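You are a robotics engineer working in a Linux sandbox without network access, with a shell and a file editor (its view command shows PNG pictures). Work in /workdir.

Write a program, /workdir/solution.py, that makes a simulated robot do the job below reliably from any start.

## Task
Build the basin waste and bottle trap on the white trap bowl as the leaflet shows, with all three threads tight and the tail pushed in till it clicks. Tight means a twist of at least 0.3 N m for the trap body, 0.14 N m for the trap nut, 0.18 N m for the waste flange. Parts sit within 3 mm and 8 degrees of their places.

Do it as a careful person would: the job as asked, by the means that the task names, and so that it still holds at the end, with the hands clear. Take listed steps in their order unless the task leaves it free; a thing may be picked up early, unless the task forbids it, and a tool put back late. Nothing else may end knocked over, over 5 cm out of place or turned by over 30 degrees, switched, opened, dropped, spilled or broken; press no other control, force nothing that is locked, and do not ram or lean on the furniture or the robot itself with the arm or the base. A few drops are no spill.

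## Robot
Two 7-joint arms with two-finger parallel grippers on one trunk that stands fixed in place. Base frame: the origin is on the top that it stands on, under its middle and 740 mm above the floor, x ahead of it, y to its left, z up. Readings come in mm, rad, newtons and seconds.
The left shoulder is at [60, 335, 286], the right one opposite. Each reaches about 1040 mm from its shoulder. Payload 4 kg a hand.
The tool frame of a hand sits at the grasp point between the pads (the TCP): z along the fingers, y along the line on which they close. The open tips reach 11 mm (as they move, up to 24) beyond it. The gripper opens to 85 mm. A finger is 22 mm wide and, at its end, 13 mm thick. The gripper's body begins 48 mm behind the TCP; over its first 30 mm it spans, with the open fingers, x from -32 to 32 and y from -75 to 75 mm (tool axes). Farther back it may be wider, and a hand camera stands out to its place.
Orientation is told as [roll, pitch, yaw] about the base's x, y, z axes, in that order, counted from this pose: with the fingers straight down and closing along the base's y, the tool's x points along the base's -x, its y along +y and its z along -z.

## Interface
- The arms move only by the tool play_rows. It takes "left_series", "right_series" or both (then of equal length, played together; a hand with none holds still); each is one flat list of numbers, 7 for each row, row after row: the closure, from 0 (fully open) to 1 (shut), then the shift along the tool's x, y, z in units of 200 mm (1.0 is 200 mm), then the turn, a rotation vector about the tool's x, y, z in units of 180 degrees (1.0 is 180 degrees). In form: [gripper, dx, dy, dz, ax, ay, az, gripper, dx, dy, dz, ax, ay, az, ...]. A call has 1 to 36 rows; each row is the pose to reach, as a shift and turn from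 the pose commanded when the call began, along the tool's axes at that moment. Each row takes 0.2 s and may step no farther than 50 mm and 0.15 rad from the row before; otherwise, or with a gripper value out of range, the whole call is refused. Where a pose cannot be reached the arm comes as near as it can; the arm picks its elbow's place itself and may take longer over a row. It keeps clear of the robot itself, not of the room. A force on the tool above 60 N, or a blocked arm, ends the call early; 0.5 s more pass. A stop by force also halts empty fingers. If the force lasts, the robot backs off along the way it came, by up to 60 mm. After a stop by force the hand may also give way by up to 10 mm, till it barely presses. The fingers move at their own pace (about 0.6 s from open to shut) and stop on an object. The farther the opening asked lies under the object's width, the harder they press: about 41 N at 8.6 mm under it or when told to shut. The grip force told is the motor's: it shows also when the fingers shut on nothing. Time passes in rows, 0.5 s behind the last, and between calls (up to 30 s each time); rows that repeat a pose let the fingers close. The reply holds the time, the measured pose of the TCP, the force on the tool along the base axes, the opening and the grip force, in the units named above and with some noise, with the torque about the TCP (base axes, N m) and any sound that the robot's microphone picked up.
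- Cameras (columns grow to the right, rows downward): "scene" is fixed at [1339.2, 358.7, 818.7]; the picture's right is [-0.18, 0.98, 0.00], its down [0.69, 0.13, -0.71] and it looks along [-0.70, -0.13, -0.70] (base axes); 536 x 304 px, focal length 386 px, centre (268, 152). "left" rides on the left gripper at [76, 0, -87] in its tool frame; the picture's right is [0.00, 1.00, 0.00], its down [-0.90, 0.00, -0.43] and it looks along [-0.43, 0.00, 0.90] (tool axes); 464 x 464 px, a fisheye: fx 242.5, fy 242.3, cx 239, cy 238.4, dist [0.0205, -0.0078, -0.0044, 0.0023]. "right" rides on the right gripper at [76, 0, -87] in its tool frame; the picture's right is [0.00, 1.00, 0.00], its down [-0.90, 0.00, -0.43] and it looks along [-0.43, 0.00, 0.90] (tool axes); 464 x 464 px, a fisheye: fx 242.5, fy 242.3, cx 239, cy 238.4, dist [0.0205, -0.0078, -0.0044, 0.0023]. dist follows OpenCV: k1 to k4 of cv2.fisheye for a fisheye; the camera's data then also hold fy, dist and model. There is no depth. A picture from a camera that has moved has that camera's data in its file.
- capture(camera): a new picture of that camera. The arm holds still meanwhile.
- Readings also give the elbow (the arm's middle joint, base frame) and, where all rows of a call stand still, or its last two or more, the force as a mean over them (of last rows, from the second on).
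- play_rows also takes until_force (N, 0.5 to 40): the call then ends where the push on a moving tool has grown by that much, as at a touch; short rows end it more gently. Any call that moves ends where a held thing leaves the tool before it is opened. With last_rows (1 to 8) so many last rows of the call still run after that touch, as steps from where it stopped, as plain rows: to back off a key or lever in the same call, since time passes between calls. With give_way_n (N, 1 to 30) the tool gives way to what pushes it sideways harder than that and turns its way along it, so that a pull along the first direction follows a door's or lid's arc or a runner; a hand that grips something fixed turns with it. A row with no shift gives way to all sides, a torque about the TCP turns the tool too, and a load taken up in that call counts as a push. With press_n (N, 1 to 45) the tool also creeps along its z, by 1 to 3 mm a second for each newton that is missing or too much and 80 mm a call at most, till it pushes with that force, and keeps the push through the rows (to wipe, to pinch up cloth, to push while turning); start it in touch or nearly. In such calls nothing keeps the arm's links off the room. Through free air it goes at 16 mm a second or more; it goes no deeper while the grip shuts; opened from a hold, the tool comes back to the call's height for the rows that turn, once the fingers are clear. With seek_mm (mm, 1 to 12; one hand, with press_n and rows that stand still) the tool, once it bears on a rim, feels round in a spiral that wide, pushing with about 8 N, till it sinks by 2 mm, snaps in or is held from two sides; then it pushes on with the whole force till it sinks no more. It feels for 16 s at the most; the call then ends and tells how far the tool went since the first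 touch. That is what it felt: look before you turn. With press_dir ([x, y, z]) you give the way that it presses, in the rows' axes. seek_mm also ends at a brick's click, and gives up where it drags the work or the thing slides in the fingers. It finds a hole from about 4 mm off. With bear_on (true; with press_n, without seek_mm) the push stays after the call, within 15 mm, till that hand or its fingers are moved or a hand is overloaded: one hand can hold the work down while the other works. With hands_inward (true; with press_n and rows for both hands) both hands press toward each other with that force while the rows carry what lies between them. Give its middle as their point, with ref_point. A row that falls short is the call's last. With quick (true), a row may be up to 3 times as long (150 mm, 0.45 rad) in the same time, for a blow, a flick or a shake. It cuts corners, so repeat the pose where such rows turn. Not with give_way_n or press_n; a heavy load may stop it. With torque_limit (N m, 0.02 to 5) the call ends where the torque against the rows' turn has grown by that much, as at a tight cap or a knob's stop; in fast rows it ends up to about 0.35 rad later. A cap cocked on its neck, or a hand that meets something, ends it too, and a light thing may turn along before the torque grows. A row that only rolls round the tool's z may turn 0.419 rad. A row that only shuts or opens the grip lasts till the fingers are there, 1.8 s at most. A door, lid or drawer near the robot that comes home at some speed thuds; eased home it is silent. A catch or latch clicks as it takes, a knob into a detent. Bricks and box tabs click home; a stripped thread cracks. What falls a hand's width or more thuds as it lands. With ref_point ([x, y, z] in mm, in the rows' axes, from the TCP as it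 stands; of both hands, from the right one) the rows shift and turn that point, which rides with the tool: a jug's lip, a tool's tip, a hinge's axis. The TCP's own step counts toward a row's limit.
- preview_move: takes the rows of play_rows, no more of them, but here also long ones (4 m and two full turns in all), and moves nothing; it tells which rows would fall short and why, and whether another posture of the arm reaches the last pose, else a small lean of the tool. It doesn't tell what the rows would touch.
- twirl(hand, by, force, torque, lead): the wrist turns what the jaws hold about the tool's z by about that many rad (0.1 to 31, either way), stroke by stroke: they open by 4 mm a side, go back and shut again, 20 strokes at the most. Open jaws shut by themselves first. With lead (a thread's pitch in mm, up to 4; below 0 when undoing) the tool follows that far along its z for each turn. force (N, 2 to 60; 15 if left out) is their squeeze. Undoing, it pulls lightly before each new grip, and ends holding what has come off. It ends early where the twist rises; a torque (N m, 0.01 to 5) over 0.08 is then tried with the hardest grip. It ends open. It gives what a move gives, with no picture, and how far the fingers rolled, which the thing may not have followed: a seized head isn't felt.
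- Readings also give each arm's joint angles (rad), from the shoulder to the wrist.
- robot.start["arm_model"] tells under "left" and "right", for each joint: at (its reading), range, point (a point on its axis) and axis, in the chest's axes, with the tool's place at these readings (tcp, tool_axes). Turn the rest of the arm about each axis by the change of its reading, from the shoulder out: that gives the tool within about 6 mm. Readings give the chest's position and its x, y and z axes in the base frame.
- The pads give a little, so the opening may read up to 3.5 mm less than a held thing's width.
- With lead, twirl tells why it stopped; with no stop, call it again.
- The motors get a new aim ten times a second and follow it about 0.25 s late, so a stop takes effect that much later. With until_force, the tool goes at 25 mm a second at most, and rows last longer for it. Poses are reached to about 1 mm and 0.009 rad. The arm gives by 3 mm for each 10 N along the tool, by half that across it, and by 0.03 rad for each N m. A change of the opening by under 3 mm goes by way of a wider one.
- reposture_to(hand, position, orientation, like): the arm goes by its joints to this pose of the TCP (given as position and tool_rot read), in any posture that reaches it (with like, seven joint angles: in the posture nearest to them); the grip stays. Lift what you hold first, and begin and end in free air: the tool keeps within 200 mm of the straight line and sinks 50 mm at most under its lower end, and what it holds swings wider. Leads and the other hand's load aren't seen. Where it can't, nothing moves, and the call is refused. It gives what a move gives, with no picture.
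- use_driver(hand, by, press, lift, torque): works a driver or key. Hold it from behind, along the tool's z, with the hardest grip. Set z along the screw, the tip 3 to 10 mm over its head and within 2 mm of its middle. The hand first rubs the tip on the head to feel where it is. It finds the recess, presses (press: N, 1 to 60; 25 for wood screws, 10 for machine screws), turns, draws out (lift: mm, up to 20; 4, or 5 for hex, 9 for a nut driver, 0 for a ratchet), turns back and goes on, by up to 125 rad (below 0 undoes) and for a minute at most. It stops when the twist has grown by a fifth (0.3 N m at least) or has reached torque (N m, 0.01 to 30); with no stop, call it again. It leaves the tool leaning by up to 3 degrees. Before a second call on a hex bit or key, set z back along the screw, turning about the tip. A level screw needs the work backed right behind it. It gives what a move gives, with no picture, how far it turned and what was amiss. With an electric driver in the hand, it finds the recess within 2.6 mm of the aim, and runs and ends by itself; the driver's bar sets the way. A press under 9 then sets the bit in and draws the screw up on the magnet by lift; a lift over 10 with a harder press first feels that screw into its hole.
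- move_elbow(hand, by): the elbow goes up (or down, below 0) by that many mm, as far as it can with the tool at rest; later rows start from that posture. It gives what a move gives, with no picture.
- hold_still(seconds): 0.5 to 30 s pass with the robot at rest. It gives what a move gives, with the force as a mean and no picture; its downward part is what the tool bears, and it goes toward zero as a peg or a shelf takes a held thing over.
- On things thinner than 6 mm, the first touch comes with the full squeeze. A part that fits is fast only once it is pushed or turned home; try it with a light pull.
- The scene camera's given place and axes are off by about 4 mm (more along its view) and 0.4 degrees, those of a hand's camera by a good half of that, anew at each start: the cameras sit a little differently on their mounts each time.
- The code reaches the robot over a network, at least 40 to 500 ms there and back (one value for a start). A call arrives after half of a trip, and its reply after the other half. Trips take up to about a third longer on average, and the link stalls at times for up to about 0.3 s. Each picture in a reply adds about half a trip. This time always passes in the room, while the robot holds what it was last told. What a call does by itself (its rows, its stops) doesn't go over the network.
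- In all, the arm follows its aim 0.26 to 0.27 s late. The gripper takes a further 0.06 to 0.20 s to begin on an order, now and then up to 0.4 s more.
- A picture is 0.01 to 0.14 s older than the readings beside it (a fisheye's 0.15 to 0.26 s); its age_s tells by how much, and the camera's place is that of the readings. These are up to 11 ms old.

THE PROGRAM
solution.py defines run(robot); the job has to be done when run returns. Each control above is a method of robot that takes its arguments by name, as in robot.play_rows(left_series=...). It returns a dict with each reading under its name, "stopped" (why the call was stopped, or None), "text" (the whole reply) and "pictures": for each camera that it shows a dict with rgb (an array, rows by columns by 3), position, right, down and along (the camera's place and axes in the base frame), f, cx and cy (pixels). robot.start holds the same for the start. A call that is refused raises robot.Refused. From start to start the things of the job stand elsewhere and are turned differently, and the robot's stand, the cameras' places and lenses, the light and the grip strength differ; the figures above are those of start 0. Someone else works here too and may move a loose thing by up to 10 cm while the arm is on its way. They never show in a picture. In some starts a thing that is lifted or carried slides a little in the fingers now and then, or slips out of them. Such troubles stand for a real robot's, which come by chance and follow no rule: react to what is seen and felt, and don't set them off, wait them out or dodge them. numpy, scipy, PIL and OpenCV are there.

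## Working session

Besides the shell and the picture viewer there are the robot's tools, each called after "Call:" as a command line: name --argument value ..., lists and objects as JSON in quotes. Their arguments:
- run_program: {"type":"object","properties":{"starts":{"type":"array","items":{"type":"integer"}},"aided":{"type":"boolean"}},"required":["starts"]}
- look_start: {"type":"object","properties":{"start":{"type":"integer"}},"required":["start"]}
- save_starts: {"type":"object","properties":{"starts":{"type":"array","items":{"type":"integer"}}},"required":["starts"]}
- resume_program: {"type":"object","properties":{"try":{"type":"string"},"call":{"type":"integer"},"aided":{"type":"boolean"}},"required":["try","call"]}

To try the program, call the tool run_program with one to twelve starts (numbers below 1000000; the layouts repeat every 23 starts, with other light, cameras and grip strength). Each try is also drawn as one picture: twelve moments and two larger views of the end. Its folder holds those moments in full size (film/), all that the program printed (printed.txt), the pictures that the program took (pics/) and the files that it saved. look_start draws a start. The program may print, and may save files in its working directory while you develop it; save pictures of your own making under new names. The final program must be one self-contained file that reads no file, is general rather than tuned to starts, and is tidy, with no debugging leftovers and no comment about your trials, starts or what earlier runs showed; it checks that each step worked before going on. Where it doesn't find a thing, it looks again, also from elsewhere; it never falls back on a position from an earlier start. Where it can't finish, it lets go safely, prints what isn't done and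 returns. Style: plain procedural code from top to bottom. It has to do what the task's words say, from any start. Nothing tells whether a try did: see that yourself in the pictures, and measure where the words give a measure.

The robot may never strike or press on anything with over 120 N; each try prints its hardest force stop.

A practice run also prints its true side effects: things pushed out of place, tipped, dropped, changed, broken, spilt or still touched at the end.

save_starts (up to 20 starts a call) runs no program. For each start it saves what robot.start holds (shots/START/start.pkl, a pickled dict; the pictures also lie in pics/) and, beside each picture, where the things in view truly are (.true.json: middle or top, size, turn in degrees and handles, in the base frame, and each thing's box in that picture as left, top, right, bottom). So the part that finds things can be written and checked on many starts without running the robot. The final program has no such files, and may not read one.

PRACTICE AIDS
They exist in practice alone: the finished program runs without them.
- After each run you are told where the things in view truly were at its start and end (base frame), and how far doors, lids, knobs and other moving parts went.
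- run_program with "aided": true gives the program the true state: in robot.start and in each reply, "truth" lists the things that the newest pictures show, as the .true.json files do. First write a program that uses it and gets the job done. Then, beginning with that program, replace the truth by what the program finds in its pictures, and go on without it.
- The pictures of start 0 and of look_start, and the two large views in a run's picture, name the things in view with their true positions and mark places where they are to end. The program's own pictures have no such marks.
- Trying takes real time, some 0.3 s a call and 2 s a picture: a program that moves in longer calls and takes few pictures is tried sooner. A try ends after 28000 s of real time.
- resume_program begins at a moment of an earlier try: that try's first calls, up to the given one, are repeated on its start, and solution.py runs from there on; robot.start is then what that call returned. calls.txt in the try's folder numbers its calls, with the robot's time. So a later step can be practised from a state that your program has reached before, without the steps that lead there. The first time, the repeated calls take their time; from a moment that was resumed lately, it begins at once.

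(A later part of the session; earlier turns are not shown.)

```bash
cd /workdir; cat w/vision.py
```

```text
COARSE, FINE = (14, 10, 7), (5, 4, 3, 2.5, 2, 2)
CAMERA_PLACE = np.array([75.7, 0.0, -87.0])
CAMERA_AXES = np.array([[0, 1, 0], [-0.90278, 0, -0.4301], [-0.4301, 0, 0.90278]]).T


def hand_boxes(width):
    """The gripper as boxes (low corner, high corner) in the tool frame."""
    half, tip = width / 2, tip_reach(width)
    side = [((-11, half, tip - 38), (11, half + 13, tip)),
            ((-20, half, tip - 56), (20, half + 20, tip - 36)),
            ((-15, half + 10, tip - 58), (15, min(half + 40, 76), tip - 38)),
            ((-20, min(half, 12 + half * 0.3), -62), (20, 76, tip - 52))]
    side += [((a[0], -b[1], a[2]), (b[0], -a[1], b[2])) for a, b in side]
    return np.array(side + [((-20, -45, -80), (20, 45, -50)), ((-38, -45, -300), (38, 45, -72))], float)


def behind_hand(rays, width):
    """Which of these points, given from the camera in tool axes, the gripper hides."""
    boxes = hand_boxes(width)
    rays = rays[:, None] + 1e-9
    a, b = (boxes[:, 0] - 1.5 - CAMERA_PLACE) / rays, (boxes[:, 1] + 1.5 - CAMERA_PLACE) / rays
    enter, leave = np.minimum(a, b).max(2), np.maximum(a, b).min(2)
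    return ((enter < leave) & (enter < 1) & (leave > 0)).any(1)


def view_of(picture):
    """The left camera's picture with its lens, its pose as the hand's readings give it, and its edge directions."""
    (place, axes), width = pose(), S["now"]["left_width"]
    view = dict(picture, image=picture["rgb"].astype(np.float32), width=width)
    view.update(position=place + axes @ CAMERA_PLACE, axes=axes @ CAMERA_AXES)
    x, y = np.meshgrid(*[np.arange(1.5, n, 4) for n in picture["rgb"].shape[1::-1]])
    x, y = (x.ravel() - view["cx"]) / view["f"], (y.ravel() - view["cy"]) / view["f"]
    angle = np.hypot(x, y) + 1e-9
    rays = np.c_[x * np.sin(angle) / angle, y * np.sin(angle) / angle, np.cos(angle)] @ CAMERA_AXES.T
    clear = (angle < 1.0) & ~behind_hand(rays * 1000, width)
    clear = cv2.resize(clear.reshape(len(picture["rgb"]) // 4, -1).astype(np.float32), picture["rgb"].shape[1::-1])
    clear[:3] = clear[-3:] = clear[:, :3] = clear[:, -3:] = 0
    smooth = cv2.GaussianBlur(view["image"], (0, 0), 0.7)
    gx, gy = cv2.Sobel(smooth, -1, 1, 0) / 8, cv2.Sobel(smooth, -1, 0, 1) / 8
    xx, yy, xy = (gx * gx).sum(2), (gy * gy).sum(2), (gx * gy).sum(2)
    field = np.dstack([xx - yy, 2 * xy]) * (clear / (xx + yy + 12 ** 2))[..., None]
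    view["field"] = view["free"] = np.dstack([cv2.GaussianBlur(field, (0, 0), 1.0), clear]).astype(np.float32)
    return view


def look():
    rest()
    return view_of(S["robot"].capture(camera="left")["pictures"]["left"])


def eye_of(view):
    return view["position"] + view["axes"] @ S["mount"][:3]


def project(view, points):
    local = (points - eye_of(view)) @ (view["axes"] @ S["mount turn"])
    radius = np.hypot(local[..., 0], local[..., 1]) + 1e-9
    angle = np.arctan2(radius, local[..., 2])
    k, square = view["dist"], angle * angle
    scale = angle * (1 + square * (k[0] + square * (k[1] + square * (k[2] + square * k[3])))) / radius
    return local[..., :2] * scale[..., None] * [view["f"], view["fy"]] + [view["cx"], view["cy"]]


def set_mount(mount):
    """The camera's error on its mount: shift in mm and turn in hundredths of a rad, in the camera's axes."""
    S["mount"], S["mount turn"] = mount, turn(mount[3:] / 100)


def sample(image, pixels):
    flat = pixels.reshape(-1, 2).astype(np.float32)
    count = len(flat)
    flat = np.resize(flat, (count // 256 + 1, 256, 2))
    values = cv2.remap(image, flat, None, cv2.INTER_LINEAR, borderMode=cv2.BORDER_REPLICATE)
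    return values.reshape(-1, *image.shape[2:])[:count].reshape(*pixels.shape[:-1], *image.shape[2:])


def in_sight(view, points):
    pixels = project(view, points)
    good = (pixels > 4).all(1) & (pixels < np.array(view["image"].shape[1::-1]) - 5).all(1)
    good &= np.hypot(*(pixels - [view["cx"], view["cy"]]).T) < view["f"]
    return good & ~behind_hand((points - view["position"]) @ view["axes"] @ CAMERA_AXES.T, view["width"])


def pieces(name, foot, axes):
    """The solids of revolution that make up a part."""
    solids = [(name, foot, axes)]
    if name == "body":
        solids.append(("outlet", foot + axes[:, 2] * OUTLET_HEIGHT, axes[:, [1, 2, 0]]))
    return solids


@lru_cache(None)
def extent(name):
    return np.max(PROFILE[name], 0)


def middle(name, foot, axes):
    return foot + axes[:, 2] * (extent(name)[1] / 2 if name in PROFILE else 0)


@lru_cache(None)
def section(name):
    grid = np.zeros((400, 130), np.uint8)
    corners = np.array(PROFILE[name], float)
    corners[corners[:, 0] == 0, 0] = -1
    cv2.fillPoly(grid, [np.round((corners + [0, 1]) * 4 * 16).astype(np.int32)], 1, shift=4)
    return cv2.erode(grid, np.ones((3, 3), np.uint8)) > 0


def hidden(eye, points, solids):
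    steps = np.r_[0.8:12:0.8, 12:130:1.6]
    rays = eye - points
    rays /= np.linalg.norm(rays, axis=1, keepdims=True)
    blocked = np.zeros(len(points), bool)
    for name, foot, axes in solids:
        local = ((points - foot) @ axes)[:, None] + (rays @ axes)[:, None] * steps[:, None]
        column = np.minimum(np.hypot(local[..., 0], local[..., 1]) * 4 + 0.5, 129).astype(int)
        row = np.clip(local[..., 2] * 4 + 4.5, 0, 399).astype(int)
        blocked |= section(name)[row, column].any(1)
    return blocked


def contours(name, foot, axes, eye, spacing):
    """Rows (point, tangent, weight, corner) on the rims and side lines of one solid that face the eye."""
    local = (eye - foot) @ axes
    far, toward = np.hypot(local[0], local[1]) + 1e-6, np.arctan2(local[1], local[0])
    corners = np.array(PROFILE[name], float)
    sides = np.roll(corners, -1, 0) - corners
    lengths = np.linalg.norm(sides, axis=1)
    normals = sides[:, ::-1] * [1, -1] / lengths[:, None]
    rows = []
    for k, (r, z) in enumerate(corners):
        if r > 0:
            count = max(int(2 * np.pi * r / spacing), 8)
            a = np.arange(count) * 2 * np.pi / count
            front = [n[0] * (far * np.cos(a) - r) + n[1] * (local[2] - z) > 0 for n in (normals[k - 1], normals[k])]
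            convex = sides[k - 1, 0] * sides[k, 1] - sides[k - 1, 1] * sides[k, 0] > 0
            weight = np.where(front[0] & front[1], 0.4 if convex else 0.15, (front[0] | front[1]) * 1.0 * convex)
            a = a + toward
            rows.append(np.c_[r * np.cos(a), r * np.sin(a), z + 0 * a, -np.sin(a), np.cos(a), 0 * a, weight, k + 0 * a])
        if normals[k, 0] > 0.5 and lengths[k] > max(spacing, 4):
            cosine = (r - normals[k, 1] * (local[2] - z) / normals[k, 0]) / far
            count = int(lengths[k] / spacing)
            radii, heights = (corners[k] + sides[k] * (np.arange(count)[:, None] + 0.5) / count).T
            for a in (toward + sign * np.arccos(cosine) for sign in (-1, 1) if abs(cosine) < 0.9):
                along = np.r_[sides[k, 0] * np.cos(a), sides[k, 0] * np.sin(a), sides[k, 1]] / lengths[k]
                rows.append(np.c_[radii * np.cos(a), radii * np.sin(a), heights, np.tile([*along, 1, k + 0.5], (count, 1))])
    rows = np.vstack(rows)
    rows = rows[rows[:, 6] > 0]
    return np.c_[foot + rows[:, :3] @ axes.T, rows[:, 3:6] @ axes.T, rows[:, 6], rows[:, 7] + 100 * (name == "outlet")]


@lru_cache(20000)
def seen_from(name, azimuth, elevation, distance, spacing):
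    """The visible outline of a part in its own frame."""
    solids = pieces(name, np.zeros(3), np.eye(3))
    eye = middle(*solids[0]) + distance * (heading(azimuth) * np.cos(elevation) + UP * np.sin(elevation))
    rows = np.vstack([contours(*solid, eye, spacing) for solid in solids])
    return rows[~hidden(eye, rows[:, :3], solids)]


@lru_cache(None)
def board_edges():
    """The edges of the board and its two cups as rows like those of an outline."""
    x, y, z = BOARD
    lines = [np.array([(x, y, z), (-x, y, z), (-x, -y, z), (x, -y, z), (x, y, z)])]
    lines += [np.array([[u, v, top] + radius * heading(a) for a in np.linspace(0, 2 * np.pi, 17)])
              for u, v, radius, top in PEGS[4:]]
    rows = []
    for line in lines:
        for a, b in zip(line, line[1:]):
            count = int(np.linalg.norm(b - a) / 8) + 1
            rows += [[*(a + (b - a) * (k + 0.5) / count), *unit(b - a), 1, 0] for k in range(count)]
    return np.array(rows)


def outline(view, name, foot, axes, spacing=2.5):
    """Points, tangents, weights and corner numbers of the edges that a thing shows to this view."""
    if name in PROFILE:
        ray = (eye_of(view) - middle(name, foot, axes)) @ axes
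        distance, azimuth, step = np.linalg.norm(ray), np.arctan2(ray[1], ray[0]), spacing / 70
        own = round(azimuth / step / 2) * step * 2 if name == "body" else 0.0
        rows = seen_from(name, own, round(np.arcsin(ray[2] / distance) / step) * step,
                         np.exp(round(np.log(distance) / step / 3) * step * 3), spacing)
        axes = axes if name == "body" else axes @ cv2.Rodrigues(UP * azimuth)[0]
    else:
        rows = board_edges()
    return foot + rows[:, :3] @ axes.T, rows[:, 3:6] @ axes.T, rows[:, 6], rows[:, 7]


def in_plain_sight(view, points):
    """Which points are in the picture and behind neither the gripper nor the parts built up so far."""
    keep = in_sight(view, points)
    solids = [(name, foot, axes) for name, (foot, axes) in S["stack"].items()
              if np.linalg.norm((points.mean(0) - foot)[:2]) < 70 and points[:, 2].min() < foot[2] + extent(name)[1]]
    if solids:
        keep[keep] = ~hidden(eye_of(view), points[keep], solids)
    return keep


def visible_outline(view, name, foot, axes):
    edges = outline(view, name, foot, axes)
    keep = in_plain_sight(view, edges[0])
    return [values[keep] for values in edges]


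def image_motion(view, points, tangents):
    """Pixels of outline points, their motion for a mm along each base axis, and the outline's normals there."""
    pixels = project(view, points + np.array([[0, 0, 0], [0.1, 0, 0], [0, 0.1, 0], [0, 0, 0.1]])[:, None])
    motion = (pixels[1:] - pixels[0]) * 10
    along = np.einsum("kni,nk->ni", motion, tangents)
    along /= np.linalg.norm(along, axis=1, keepdims=True) + 1e-9
    return pixels[0], motion, along[:, ::-1] * [1, -1]


def find_edges(view, pixels, normals, reach):
    """For each outline point the nearest strong image edge across it: its offset and how clear it is (0 to 1)."""
    steps = np.arange(-reach - 1.5, reach + 1.6, 0.5)
    along = normals[:, ::-1] * [1, -1]
    grid = (pixels[:, None] + normals[:, None] * steps[:, None])[None] + along[:, None] * np.array([-1.3, 0, 1.3])[:, None, None, None]
    strips = sample(view["image"], grid)
    colours = strips.mean(0)
    slope = np.linalg.norm(colours[:, 3:] - colours[:, :-3], axis=2) / 1.5
    steps = steps[3:] - 0.75
    inner = slope[:, 1:-1]
    peaks = (inner >= slope[:, :-2]) & (inner > slope[:, 2:])
    merit = peaks * np.sqrt(inner) * np.exp(-0.5 * (steps[1:-1] / (0.7 * reach)) ** 2)
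    best, each = merit.argmax(1) + 1, np.arange(len(pixels))
    low, mid, high = slope[each, best - 1], slope[each, best], slope[each, best + 1]
    offset = steps[best] + 0.25 * np.clip((high - low) / np.maximum(2 * mid - low - high, 1e-6), -1, 1)
    askew = np.linalg.norm(strips[2, each, best + 1] - strips[0, each, best + 1], axis=1) / 2.6
    return offset, (merit.max(1) > 0) * mid ** 2 / (mid ** 2 + 4 * askew ** 2 + 10 ** 2)


def equations(name, foot, axes, views, reach):
    """Normal equations that move a thing (6) and the camera's mount (6) onto the edges in the views."""
    matrix, vector = np.zeros((12, 12)), np.zeros(12)
    for view in views:
        points, tangents, weights, _ = visible_outline(view, name, foot, axes)
        if len(points) < 8:
            continue
        pixels, motion, normals = image_motion(view, points, tangents)
        offsets, clearness = find_edges(view, pixels, normals, reach)
        weights = weights * clearness / (1 + (offsets / (0.45 * reach)) ** 2) ** 2
        slope = np.einsum("kni,ni->nk", motion, normals)
        rows = np.c_[slope, np.cross(points - middle(name, foot, axes), slope) / 100,
                     -slope @ view["axes"], -np.cross(points - eye_of(view), slope) @ view["axes"] / 100]
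        matrix += rows.T @ (rows * weights[:, None])
        vector += rows.T @ (weights * offsets)
    return matrix, vector


def with_prior(name, start, foot, axes, freedom, matrix, vector):
    """Add to the equations how far (mm, hundredths of a rad, in its own axes) a thing may be from where it began."""
    frame = np.kron(np.eye(2), start[1])
    stiffness = frame @ np.diag(1 / np.array(freedom, float) ** 2) @ frame.T
    moved = np.r_[middle(name, foot, axes) - middle(name, *start), turn_of(axes @ start[1].T) * 100]
    return matrix[:6, :6] + stiffness, vector[:6] - stiffness @ moved


def stepped(name, foot, axes, step):
    turned = turn(step[3:] / 100) @ axes
    return middle(name, foot, axes) + step[:3] - middle(name, 0, turned), turned


def fit(name, foot, axes, views, freedom, reaches=FINE):
    """The pose near this one at which the thing's outline lies on the edges in the views."""
    start = foot, axes
    for reach in reaches:
        system = with_prior(name, start, foot, axes, freedom, *equations(name, foot, axes, views, reach))
        foot, axes = stepped(name, foot, axes, 1.3 * np.linalg.solve(*system))
    return foot, axes


def calibrate(sightings, reaches, trust):
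    """Fit the camera's mount together with things (name, foot, axes, views, freedom) seen from several sides.
    Each fit adds to what is known of the mount, weighted by `trust`."""
    poses = [sighting[1:3] for sighting in sightings]
    before, stiffness = S["mount"], S["mount stiffness"]
    for reach in reaches:
        total, pull, blocks = stiffness / trust, stiffness / trust @ (before - S["mount"]), []
        for (name, *start, views, freedom), current in zip(sightings, poses):
            matrix, vector = equations(name, *current, views, reach)
            own, own_pull = with_prior(name, start, *current, freedom, matrix, vector)
            block = np.linalg.solve(own, np.c_[matrix[:6, 6:], own_pull])
            total += matrix[6:, 6:] - matrix[6:, :6] @ block[:, :6]
            pull += vector[6:] - matrix[6:, :6] @ block[:, 6]
            blocks.append(block)
        step = np.linalg.solve(total, pull)
        set_mount(S["mount"] + 1.3 * step)
        poses = [stepped(sighting[0], *current, 1.3 * (block[:, 6] - block[:, :6] @ step))
                 for sighting, current, block in zip(sightings, poses, blocks)]
    S["mount stiffness"] = total * trust
    return poses


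def support(name, foot, axes, views):
    """The share of the thing's outline that lies on clear edges in the views."""
    found = total = 0
    for view in views:
        points, tangents, weights, _ = visible_outline(view, name, foot, axes)
        if len(points) >= 8:
            pixels, _, normals = image_motion(view, points, tangents)
            offsets, clearness = find_edges(view, pixels, normals, 2)
            found += weights @ (clearness * np.exp(-offsets ** 2 / 1.3))
            total += weights.sum()
    return found / (total + 10)
```

```bash
cd /workdir; cat w/search.py
```

```text
FLAT = [10, 10, 0.03, 0.03, 0.03, 30]
FREE = [10, 10, 6, 25, 25, 30]
MAP_STEP = 3.0
MAP = np.dstack([*np.meshgrid(np.arange(60, 1080, MAP_STEP), np.arange(-300, 900, MAP_STEP)), np.zeros((400, 340))])


def tint(colours, channel, other):
    return (colours[..., channel] - colours[..., other]) / (colours[..., channel] + colours[..., other] + 20)


def greenness(colours):
    return np.clip((tint(colours, 1, 0) - S["green"]) / 0.04 + 1.75, 0, 1) * (tint(colours, 2, 1) < 0.06)


def table_map(views, height=0.0):
    """Over the map: +1 where the views show the green table top, -1 where they show something else, 0 if unseen."""
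    votes = seen = 0
    for view in views:
        pixels = project(view, MAP + UP * height)
        weight = sample(view["field"], pixels)[..., 2] * (np.linalg.norm(MAP - view["position"], axis=2) < 520)
        colours = sample(view["image"], pixels)
        votes = votes + weight * (2 * greenness(colours) * (tint(colours, 1, 0) < 0.33) - 1)
        seen = seen + weight
    return (votes / np.maximum(seen, 1)).astype(np.float32)


def find_table_edge(table):
    """The table's edge on the right arm's side: its outward normal, and its distance along that."""
    best = 0, None
    for angle in np.radians(np.arange(-150, 30, 0.5)):
        along = ((MAP @ heading(angle)).ravel() + 2000) / MAP_STEP
        drop = np.convolve(np.bincount(along.astype(int), table.ravel()), [-1, -1, -1, 1, 1, 1], "same")
        if drop.max() > best[0]:
            best = drop.max(), (heading(angle), drop.argmax() * MAP_STEP - 2000)
    return best[1]


def find_rectangle(table, half, yaws):
    """Middle and axes of the rectangle of this size that stands out best from the table."""
    offsets = np.dstack([*np.meshgrid(*[np.arange(-85, 86) * MAP_STEP] * 2), np.zeros((171, 171))])
    best = -np.inf, None
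    for yaw in yaws:
        outside = (np.abs(offsets @ turn(UP * yaw))[..., :2] - half[:2]).max(2)
        band = np.clip(outside / MAP_STEP, -1, 1) * (np.abs(outside) < 15)
        score = cv2.filter2D(table, -1, band.astype(np.float32), borderType=cv2.BORDER_CONSTANT)
        if score.max() > best[0]:
            best = score.max(), (MAP.reshape(-1, 3)[score.argmax()], turn(UP * yaw))
    return best[1]


def find_furniture(views):
    """Find the table's edge, the board and the leaflet, and fit the camera's mount to the board."""
    S["green"] = np.percentile([tint(view["image"][40:260:4, 80:400:4], 1, 0) for view in views], 80)
    place, axes = find_rectangle(table_map(views, BOARD[2]), BOARD, np.radians(np.arange(0, 180, 1.5)))
    place, axes = calibrate([("board", place, axes, views, FLAT)], (8, 6, 5, 4, 3, 2.5, 2), 0.02)[0]
    S["board"] = max([(place, axes), (place, axes @ turn(UP * np.pi))], key=lambda b: support("board", *b, views))
    table = table_map(views)
    S["edge"] = find_table_edge(table)
    S["table"] = table.copy()
    table[beyond_board(MAP) < 5] = 0
    table[MAP @ S["edge"][0] > S["edge"][1] - 20] = 0
    facing = np.arctan2(S["edge"][0][1], S["edge"][0][0]) + np.pi / 2
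    S["leaflet"] = find_rectangle(table, LEAFLET * [1, 0.5, 0], facing + np.radians(np.arange(-25, 26)))
    return support("board", *S["board"], views) > 0.3


def beyond_board(points):
    return (np.abs((points - S["board"][0]) @ S["board"][1])[..., :2] - BOARD[:2]).max(-1)


def beyond_leaflet(points):
    return (np.abs((points - S["leaflet"][0]) @ S["leaflet"][1])[..., :2] - LEAFLET[:2] * [1, 0.5]).max(-1)


def from_edge(points):
    return S["edge"][1] - points @ S["edge"][0]


def peg_place(index):
    return S["board"][0] + S["board"][1] @ [*PEGS[index][:2], 0]


def ground(points, margin=0.0):
    """The height of the table, the board or a peg under these points."""
    height = (beyond_board(points) < margin) * BOARD[2]
    for index, (_, _, radius, top) in enumerate(PEGS):
        distance = np.linalg.norm((points - peg_place(index))[..., :2], axis=-1)
        hollow = (index > 3) * (radius - 2.5 - margin)
        height = np.where((distance < radius + margin) & (distance >= hollow), top, height)
    return height


@lru_cache(None)
def bulk(name):
    """Points inside a part's material, in its own frame."""
    points = []
    for solid, foot, axes in pieces(name, np.zeros(3), np.eye(3)):
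        rows, columns = np.nonzero(section(solid))
        picks = np.linspace(0, len(rows) - 1, 400 if solid == name else 100).astype(int)
        angles = np.arange(len(picks)) * 2.39996
        radii, heights = columns[picks] / 4, rows[picks] / 4 - 1
        points.append(foot + np.c_[radii * np.cos(angles), radii * np.sin(angles), heights] @ axes.T)
    return np.vstack(points)


def has_colour(name, colours):
    """Where these colours are ones that the part may have."""
    if name == "washer":
        return tint(colours, 0, 1) - np.abs(tint(colours, 1, 2)) > 0.1
    if name in ("gasket", "basket"):
        glare = (colours[..., 2] > 240) & (tint(colours, 2, 0) > 0.01)
        return (tint(colours, 2, 0) > 0.15) & (tint(colours, 2, 1) > 0.03) | glare
    if name == "seal":
        return (colours.max(-1) < 175) & ((greenness(colours) < 0.5) | (colours.max(-1) < 60))
    return (greenness(colours) < 0.5) & (np.abs(tint(colours, 0, 2)) < 0.25)


def colour_share(name, foot, axes, views):
    points = foot + bulk(name)[::3] @ axes.T
    hits = [has_colour(name, sample(view["image"], project(view, points)))[in_plain_sight(view, points)] for view in views]
    return sum(hit.sum() for hit in hits) / (sum(map(len, hits)) + 1)


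def nearest_views(views, place, count):
    """The views that show this place best: near ones in which no other part is in the way."""
    ring = place + 15 * np.array([heading(angle) for angle in range(6)])
    good = [view for view in views if in_sight(view, place[None])[0]]
    return sorted(good, key=lambda view: np.linalg.norm(view["position"] - place)
                  - 250 * sample(view["free"], project(view, ring))[:, 2].mean())[:count]


def erase(views, name, foot, axes):
    """Take a found part's edges out of the views' fields, so that no other part is laid on them."""
    for view in views:
        hull = cv2.convexHull(project(view, foot + bulk(name) @ axes.T).astype(np.int32))
        if np.abs(hull).max() < 700:
            mask = cv2.dilate(cv2.fillConvexPoly(np.zeros(view["field"].shape[:2], np.uint8), hull, 1), np.ones((5, 5)))
            view["free"] = view["free"] * (1 - mask[..., None])


def likely_places(name, views, around, radius):
    """The places on the table near which the views show curved edges of the part's colour that nothing explains."""
    places = MAP.reshape(-1, 3)
    places = places[(np.linalg.norm(places[:, :2] - around[:2], axis=1) < radius) & (from_edge(places) > 0)
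                    & (beyond_leaflet(places) > 0)]
    size = np.hypot(extent(name)[0], extent(name)[1] / 2)
    edges = seen = 0
    for view in views:
        field = view["free"][..., :2] * cv2.dilate(has_colour(name, view["image"]) * 1.0, np.ones((5, 5)))[..., None]
        view["blurred"] = np.dstack([cv2.GaussianBlur(field, (0, 0), 1.0), view["field"][..., 2]]).astype(np.float32)
        window = (int(2.2 * size * view["f"] / view["position"][2]),) * 2
        curved = cv2.blur(np.linalg.norm(field, axis=2), window) - np.linalg.norm(cv2.blur(field, window), axis=2)
        pixels = project(view, places + UP * 20)
        weight = sample(view["field"], pixels)[:, 2] * (np.linalg.norm(places - view["position"], axis=1) < 480)
        edges, seen = edges + weight * sample(curved, pixels) * window[0], seen + weight
    return places[edges > 1.5 * np.maximum(seen, 1)]


def standing_height(name, tilt):
    """The height of a part's middle over the ground when it touches it at this tilt."""
    return max(r * np.sin(tilt) - (z - extent(name)[1] / 2) * np.cos(tilt) for r, z in PROFILE[name] + [(0, 0)])


def attitudes(name, tilts):
    """Ways in which a part may rest: its axes, and the height of its middle over the ground."""
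    radius, height = extent(name)
    for tilt in np.radians(tilts):
        count = int(2 * np.pi * np.sin(tilt) * max(radius, height / 2) / 9) + 1
        for azimuth in np.arange(count) * 2 * np.pi / count:
            yield turn(heading(azimuth) * tilt), standing_height(name, tilt)


def scan(name, middles, axes, views):
    """How well a part's outline runs along the edges in the views, at each of these neighbouring places."""
    centre = middles.mean(0)
    found = total = 0
    for view in views:
        points, tangents, weights, _ = outline(view, name, centre - middle(name, 0, axes), axes, 7)
        points, tangents = points[weights == 1], tangents[weights == 1]
        normals = image_motion(view, points, tangents)[2]
        values = sample(view["blurred"], project(view, points + (middles - centre)[:, None]))
        found = found + values[..., 0] @ (normals[:, 0] ** 2 - normals[:, 1] ** 2) + values[..., 1] @ (2 * normals.prod(1))
        total = total + values[..., 2].sum(1)
    return found / (total + 30)


def tilt_of(axes):
    return np.arccos(np.clip(axes[2, 2], -1, 1))


def is_flat(axes):
    return abs(axes[2, 2]) > 0.9999


def can_rest(name, foot, axes):
    """Whether the ground bears a part in this pose on all sides of its middle, or the stack may."""
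    points = foot + bulk(name) @ axes.T
    if S["stack"] and np.linalg.norm((points.mean(0) - S["stack"]["bowl"][0])[:2]) < 70:
        return True
    touching = points[points[:, 2] - ground(points, 1.5) < 5] - middle(name, foot, axes)
    borne = all((touching @ heading(angle) > -4).any() for angle in np.arange(0, 6.2, 0.4))
    return borne and (points[:, 2] - ground(points, -3)).min() > -4


def merit(name, foot, axes, views):
    """How well a pose explains the views: about 1 for the part's true pose."""
    colour = min(1, 0.2 + 1.2 * colour_share(name, foot, axes, views))
    return support(name, foot, axes, views) * colour / PARTS["body" if name == "barrel" else name]["support"]


def refined(name, foot, axes, views, coarse=()):
    near = nearest_views(views, middle(name, foot, axes), 4)
    flat = is_flat(axes)
    foot, axes = fit(name, foot, axes, near, FLAT if flat else FREE, coarse + FINE)
    likely = (1 if can_rest(name, foot, axes) else 0.85) * (1 if flat else 0.95 if tilt_of(axes) > 0.1 else 0.88)
    return merit(name, foot, axes, near) * likely, name, foot, axes


def offers(name, views, around, radius, tilts):
    """The few poses of a part that suit the views best, each with its merit."""
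    shape = "barrel" if name == "body" else name
    places = likely_places(name, views, around, radius)
    tiles = np.unique(places // 66, axis=0, return_inverse=True)[1].ravel()
    guesses = []
    for tile in np.unique(tiles):
        here = places[tiles == tile]
        near = nearest_views(views, here.mean(0) + UP * 20, 3)
        beyond = beyond_board(here)
        spots = np.vstack([here[beyond > -10], here[beyond < 3] + UP * BOARD[2]])
        for axes, height in attitudes(shape, tilts) if near else ():
            scores = scan(shape, spots + UP * height, axes, near)
            guesses.append((scores.max(), spots[scores.argmax()] + UP * height, axes))
    chosen = []
    for _, place, axes in sorted(guesses, key=lambda guess: -guess[0]):
        rivals = [other for at, other in chosen if np.linalg.norm(at - place) < 25]
        if len(rivals) < 5 and all(other[:, 2] @ axes[:, 2] < 0.97 for other in rivals):
            chosen.append((place, axes))
    found = []
    for place, axes in chosen[:4 if len(tilts) == 1 else 16]:
        if name == "body":
            near = nearest_views(views, place, 4)
            rolls = [axes @ turn(UP * roll) for roll in np.arange(0, 2 * np.pi, 0.2)]
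            axes = max(rolls, key=lambda rolled: scan(name, place[None], rolled, near))
        found.append(refined(name, place - middle(name, 0, axes), axes, views))
    return found


def known():
    return [(name, *place) for name, place in (*S["things"].items(), *S["stack"].items())]


def overlaps(name, foot, axes):
    points = foot + bulk(name)[::4] @ axes.T
    for other, other_foot, other_axes in known():
        local = (points - other_foot) @ other_axes
        radius, height = extent(other)
        inside = (np.hypot(local[:, 0], local[:, 1]) < radius + 1) & (local[:, 2] > -10) & (local[:, 2] < height + 5)
        if inside.mean() > 0.3:
            return True
    return False


def search(names, views, around=SHOULDER, radius=950, doubt=0.55):
    """Find these parts in the views: on their pegs, else standing upright, else lying in any way."""
    for name in names:
        S["things"].pop(name, None)
    for view in views:
        view["free"] = view["field"]
    for thing in known():
        erase(views, *thing)
    for stage, least in (("peg", 0.7), ("upright", 0.8), ("any", doubt)):
        found = []
        for name in (name for name in names if name not in S["things"]):
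            if stage != "peg":
                found += offers(name, views, around, radius, (0,) + PARTS[name]["tilts"] * (stage == "any"))
            elif "peg" in PARTS[name] and nearest_views(views, peg_place(PARTS[name]["peg"]), 1):
                found.append(refined(name, peg_place(PARTS[name]["peg"]) + UP * PEGS[0][3], np.eye(3), views))
        for value, name, foot, axes in sorted(found, key=lambda offer: -offer[0]):
            if value > least and name not in S["things"] and not overlaps(name, foot, axes):
                S["things"][name] = foot, axes
                erase(views, name, foot, axes)
    return all(name in S["things"] for name in names)


def refit(name, views):
    """The best pose of a part near where it was last seen, with its merit."""
    foot, axes = S["things"][name]
    place, level = middle(name, foot, axes), swing(axes[:, 2], UP * np.sign(axes[2, 2])) @ axes
    floors = [z for z in (0, BOARD[2], PEGS[4][3] - 11 if name == "flange" else PEGS[0][3])
              if abs(z + extent(name)[1] / 2 - place[2]) < 12 and abs(axes[2, 2]) > 0.8]
    starts = [(place * [1, 1, 0] + UP * (z + extent(name)[1] / 2), level) for z in floors] + [(place, axes)]
    starts += [(at, own @ np.diag([1, -1, -1])) for at, own in starts if name == "washer"]
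    best = max((refined(name, at - middle(name, 0, own), own, views, coarse) for at, own in starts for coarse in ((), COARSE)),
               key=lambda offer: offer[0])
    for _ in range(2 if best[0] < 0.9 or not is_flat(best[3]) else 0):
        _, _, foot, axes = best
        place = middle(name, foot, axes)
        rays = unit(sum(unit(view["position"] - place) for view in views))
        leans = [turn(heading(angle) * 0.3) @ axes for angle in np.arange(0, 6, np.pi / 3)]
        leans += [axes @ turn(UP * roll) for roll in (-0.4, 0.4) if name == "body"]
        leans += [axes @ np.diag([1, -1, -1])] * (name == "washer")
        found = [refined(name, place + rays * rise - middle(name, 0, own), own, views, COARSE)
                 for own in leans for rise in (0, 9)]
        best = max(found + [best], key=lambda offer: offer[0])
    return best
```

```bash
cd /workdir; cat w/plan.py
```

```text
SPARE = 14.0


def arm_boxes(width):
    """The gripper with its camera, the block opposite and the wrist."""
    more = [((30, -18, -125), (99, 18, -85)), ((-61, -40, -135), (-30, 40, -98)), ((-48, -48, -330), (48, 48, -125))]
    return np.vstack([hand_boxes(width), more])


def box_points(boxes, count):
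    steps = np.stack(np.meshgrid(*[np.linspace(0, 1, count)] * 3), -1).reshape(-1, 3)
    return (boxes[:, None, 0] + steps * (boxes[:, None, 1] - boxes[:, None, 0])).reshape(-1, 3)


def moving_boxes():
    """The left gripper as it is now, with the part that it holds."""
    boxes = arm_boxes(85 * (1 - S["closure"]["left"]) if not S["held"] else S["now"]["left_width"])
    if S["held"]:
        name, foot, axes = S["held"]
        points = foot + bulk(name) @ axes.T
        boxes = np.vstack([boxes, [(points.min(0), points.max(0))]])
    return boxes


def obstacles(but=None):
    """Points on all that stands up from the table: parts, the leaflet and the right hand."""
    clouds = [foot + bulk(name) @ axes.T for name, foot, axes in known() if name != but]
    if "body" in S["stack"]:
        clouds += [S["stack"]["body"][0] + bulk("body")[400::3] @ turn(UP * roll) for roll in np.arange(0, 6, 0.7)]
    if "leaflet" in S:
        u, v = (grid.ravel() for grid in np.meshgrid(np.linspace(-1, 1, 36), np.linspace(0, 1, 28)))
        clouds.append(S["leaflet"][0] + (np.c_[u, v - 0.5, v] * LEAFLET) @ S["leaflet"][1].T)
    place, axes = pose("right")
    clouds.append(place + box_points(arm_boxes(S["now"]["right_width"]), 5) @ axes.T)
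    return np.vstack(clouds)


def clearance(place, axes, boxes, cloud):
    local = (cloud - place) @ axes
    local = local[(np.abs(local[:, :2]) < 135).all(1), None]
    return np.maximum(boxes[:, 0] - local, local - boxes[:, 1]).max(2).min(initial=35)


def sunk(place, axes, boxes):
    """How far these boxes reach into the table, the board or a peg."""
    points = place + box_points(boxes, 4) @ axes.T
    return (ground(points, 1.0) - points[:, 2]).max()


def raised(place, axes, boxes, cloud):
    """The lowest place at or over this one where the hand is clear of everything. The empty hand keeps above all loose
    parts; a part is carried no higher than need be."""
    tops = [(foot + bulk(name) @ own.T)[:, 2].max() for name, (foot, own) in S["things"].items()]
    floor = max(tops + [58]) + 12
    if S["held"] and len(known()) == len(PARTS) - 1:
        floor = PEGS[-1][3] + 10
    place = place + UP * max(0, floor - place[2] - (box_points(boxes, 2) @ axes[2]).min())
    while clearance(place, axes, boxes, cloud) < 14:
        place = place + UP * 7
    return place


def go(goal, axes):
    """Take the left hand to a pose: up, across over all that is in the way, and down with care."""
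    boxes, cloud, pace = moving_boxes(), obstacles(), 28 if S["held"] else 42
    way = [pose()] + line_to(goal, axes, "left", pace)
    heights = maximum_filter1d([raised(*stop, boxes, cloud)[2] for stop in way], 3)
    path = [way[0]]
    for (place, stop_axes), height in zip(way, heights):
        last, step = path[-1][0], np.r_[place[:2], height] - path[-1][0]
        count = int(np.linalg.norm(step) / (pace + 4)) + 1
        path += [(last + step * (k + 1) / count, stop_axes) for k in range(count)]
    if not follow(path[1:]):
        return False
    if pose()[0][2] > goal[2] + 2 and not move(goal, axes, pace=5, until_force=8):
        return False
    return np.linalg.norm(pose()[0] - goal) < 6


def view_pose(target, yaw, height):
    """A safe pose over a target, leaning outward or inward no more than the arm's reach asks."""
    boxes, cloud = moving_boxes(), obstacles()
    for lean in np.arange(0, 0.85, 0.1) * np.sign(np.linalg.norm((target - SHOULDER)[:2]) - 450):
        back = UP * np.cos(lean) - heading(azimuth_of(target)) * np.sin(lean)
        axes = tool(yaw, back)
        place = raised(target + back * (height - target[2]) / back[2], axes, boxes, cloud)
        if left_posture(place, axes) is not None:
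            return place, axes
    return None


def side_view(name, yaw):
    """A pose from which a part is in plain view, well to the side of this yaw."""
    place = middle(name, *S["things"][name])
    solids = [solid for other in known() if other[0] != name for solid in pieces(*other)]
    points = S["things"][name][0] + bulk(name)[::10] @ S["things"][name][1].T
    choices = []
    for spin in (-1.5, 1.5, -2.2, 2.2, -0.9, 0.9):
        found = view_pose(place, yaw + spin, points[:, 2].max() + 65)
        if found:
            covered = hidden(found[0] + found[1] @ CAMERA_PLACE, points, solids).mean()
            choices.append((8 * covered + abs(abs(spin) - 1.6) + 0.2 * roll_for(*found) ** 2, found))
    return min(choices, key=lambda choice: choice[0])[1] if choices else None


def grasp_choices(name):
    """Ways to take a part as (cost, tool axes, point between the pads, depth, width), the cheapest first."""
    foot, own = S["things"][name]
    axis, now = own[:, 2], pose()[1]
    level = np.array([0.0, 1, 0]) if is_flat(own) else unit(np.cross(UP, axis))
    choices = []
    for angle in np.arange(24) * np.pi / 12:
        closing = turn(axis * angle) @ level
        for pitch in np.arange(-32, 33) / 12 if abs(closing[2]) < 0.5 else ():
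            along = turn(closing * pitch) @ -axis
            if along[2] < -0.45:
                axes = np.stack([np.cross(closing, along), closing, along], 1)
                roll = abs(roll_for(foot, axes))
                cost = (pitch != 0) + pitch ** 2 + 0.8 * np.arccos(min(1, -along[2])) ** 2 + 2 * closing[2] ** 2
                cost += 0.02 * roll + max(0, roll - 1.8) ** 2 + 0.05 * min(1, np.linalg.norm(axes - now))
                for rank, (height, off, depth, width) in enumerate(PARTS[name]["grips"]):
                    extra = 0.3 * rank + 1.0 * (rank > 0 and pitch == 0) + 1.5 * (off > 0)
                    choices.append((cost + extra, axes, foot + axis * height + closing * off, depth, width))
    return sorted(choices, key=lambda choice: choice[0])


def standoff(name, place, axes):
    """The pose from which the open fingers go straight in: 25 mm short of the part."""
    points = (S["things"][name][0] + bulk(name) @ S["things"][name][1].T - place) @ axes
    return place + axes[:, 2] * (points[:, 2].min() - 45)


def best_grasp(name):
    """The best way to take a part as (place, axes, width), or None."""
    foot, own = S["things"][name]
    cloud, itself = obstacles(name), foot + bulk(name) @ own.T
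    best = np.inf, None
    for cost, axes, contact, depth, width in grasp_choices(name):
        if cost >= best[0]:
            break
        boxes = np.vstack([arm_boxes(width + 2), hand_boxes(width + SPARE)])
        place = contact + axes[:, 2] * (depth - tip_reach(width))
        rise = max(0, sunk(place, axes, boxes) + 0.3 + 1.5 * (1 + axes[2, 2]))
        aside = np.clip(rise / axes[2, 0], -6, 6) if abs(axes[2, 0]) > 0.15 else 0
        place = place + axes[:, 0] * aside + UP * (rise - aside * axes[2, 0])
        across, _, deep = (contact - place) @ axes
        covered = tip_reach(width) - deep
        if abs(across) > 8 or covered < (1.2 if extent(name)[1] < 10 else 3) or clearance(place, axes, boxes, itself) < 0:
            continue
        room = clearance(place, axes, boxes, cloud)
        cost += 0.05 * abs(across) + 0.1 * (depth - covered) + 0.015 * max(0, 12 - room) ** 2
        if room > -0.5 and cost < best[0]:
            ready = standoff(name, place, axes)
            if all(left_posture(p, axes) is not None for p in (place, ready, ready + UP * max(0, 150 - ready[2]))):
                best = cost, (place, axes, width)
    return best[1]


def plain_table(spot, radius):
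    near = (np.linalg.norm(MAP - spot, axis=2) < radius) & (from_edge(MAP) > 8)
    return (S["table"][near] > 0.3).mean() > 0.97


def free_spots():
    """Places with room to stand a part: those on the board first, and of these the nearest to the hand."""
    cloud = obstacles()
    cloud = cloud[cloud[:, 2] < 200]
    spots = MAP[::5, ::5].reshape(-1, 3)
    reach = np.linalg.norm((spots - SHOULDER)[:, :2], axis=1)
    spots = spots[(reach > 330) & (reach < 660) & (from_edge(spots) > 70) & (beyond_leaflet(spots) > 70)
                  & (beyond_board(spots) < 120)]
    around = spots[:, None] + [radius * heading(angle) for radius in (15, 32) for angle in np.arange(0, 6, 0.5)]
    height = ground(around, 8)
    even = (height.max(1) == height.min(1)) & (height[:, 0] <= BOARD[2])
    spots = spots[even] + UP * height[even, :1]
    room = cKDTree(cloud[:, :2]).query(spots[:, :2])[0]
    cost = np.linalg.norm(spots - pose()[0], axis=1) + 150 * (spots[:, 2] == 0)
    cost += 8 * np.maximum(0, 85 - room) + 3 * np.maximum(0, 130 - from_edge(spots))
    return [spots[k] for k in np.argsort(cost)[:120] if room[k] > 45 and (spots[k, 2] or plain_table(spots[k], 50))]


def landing(spots):
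    """A pose that stands the held part on one of these spots, upright or as nearly so as the hand can lean."""
    name, foot, own = S["held"]
    boxes = np.vstack([arm_boxes(S["now"]["left_width"]), hand_boxes(S["now"]["left_width"] + SPARE)])
    cloud = obstacles()
    pitch = np.arccos(np.clip(-own[2, 2], -1, 1))
    for lean in np.arange(min(pitch, 1.1), -0.01, -0.1):
        for spot in spots[:12]:
            choices = []
            for roll in np.arange(-2.4, 2.5, 0.3):
                level = tool(np.pi + azimuth_of(spot) - roll)
                axes = turn(unit(np.cross(level @ own[:, 2], UP)) * lean) @ level
                place = spot + UP * standing_height(name, pitch - lean) - axes @ middle(name, foot, own)
                drop = max(0, sunk(place, axes, boxes))
                place = place + UP * drop
                room = clearance(place, axes, boxes, cloud)
                if room > 8 and (drop < 5 or lean < 0.1):
                    inward = axes[:, 2] @ -heading(azimuth_of(spot))
                    choices.append((0.1 * abs(roll) + inward - 0.03 * room, place, axes))
            for _, place, axes in sorted(choices, key=lambda choice: choice[0]):
                if all(left_posture(place + UP * up, axes) is not None for up in (0, 140)):
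                    return place, axes
    return None


def holding_pose(spot):
    """The pose in which the right hand holds the bowl at this spot, from beyond the table's edge."""
    inward = turn(UP * np.radians(-7)) @ -S["edge"][0]
    along = inward * np.cos(np.radians(13)) - UP * np.sin(np.radians(13))
    closing = np.cross(inward, UP)
    return spot * [1, 1, 0] + UP * 27 - inward * 7, np.stack([np.cross(closing, along), closing, along], 1)


def right_posture(place, axes):
    return inverse("right", place, axes, [0.03, 1.34, -0.28, 1.49, 2.16, -1.27, -0.43])


def work_spots():
    """Free places along the table's edge, between the arms, where the right hand can hold the bowl; the best first."""
    between = np.array([410.0, 30, 0])
    between += S["edge"][0] * (from_edge(between) - 79)
    cloud = obstacles("bowl")
    cloud = cloud[from_edge(cloud) > 0]
    spots = []
    for along in np.arange(-90, 91, 15):
        spot = between + along * np.cross(UP, S["edge"][0])
        room = np.linalg.norm((cloud - spot)[:, :2], axis=1).min()
        if room > 60 and plain_table(spot, 50) and right_posture(*holding_pose(spot)) is not None:
            spots.append((abs(along) + 3 * max(0, 105 - room), spot))
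    return [spot for _, spot in sorted(spots, key=lambda choice: choice[0])]
```

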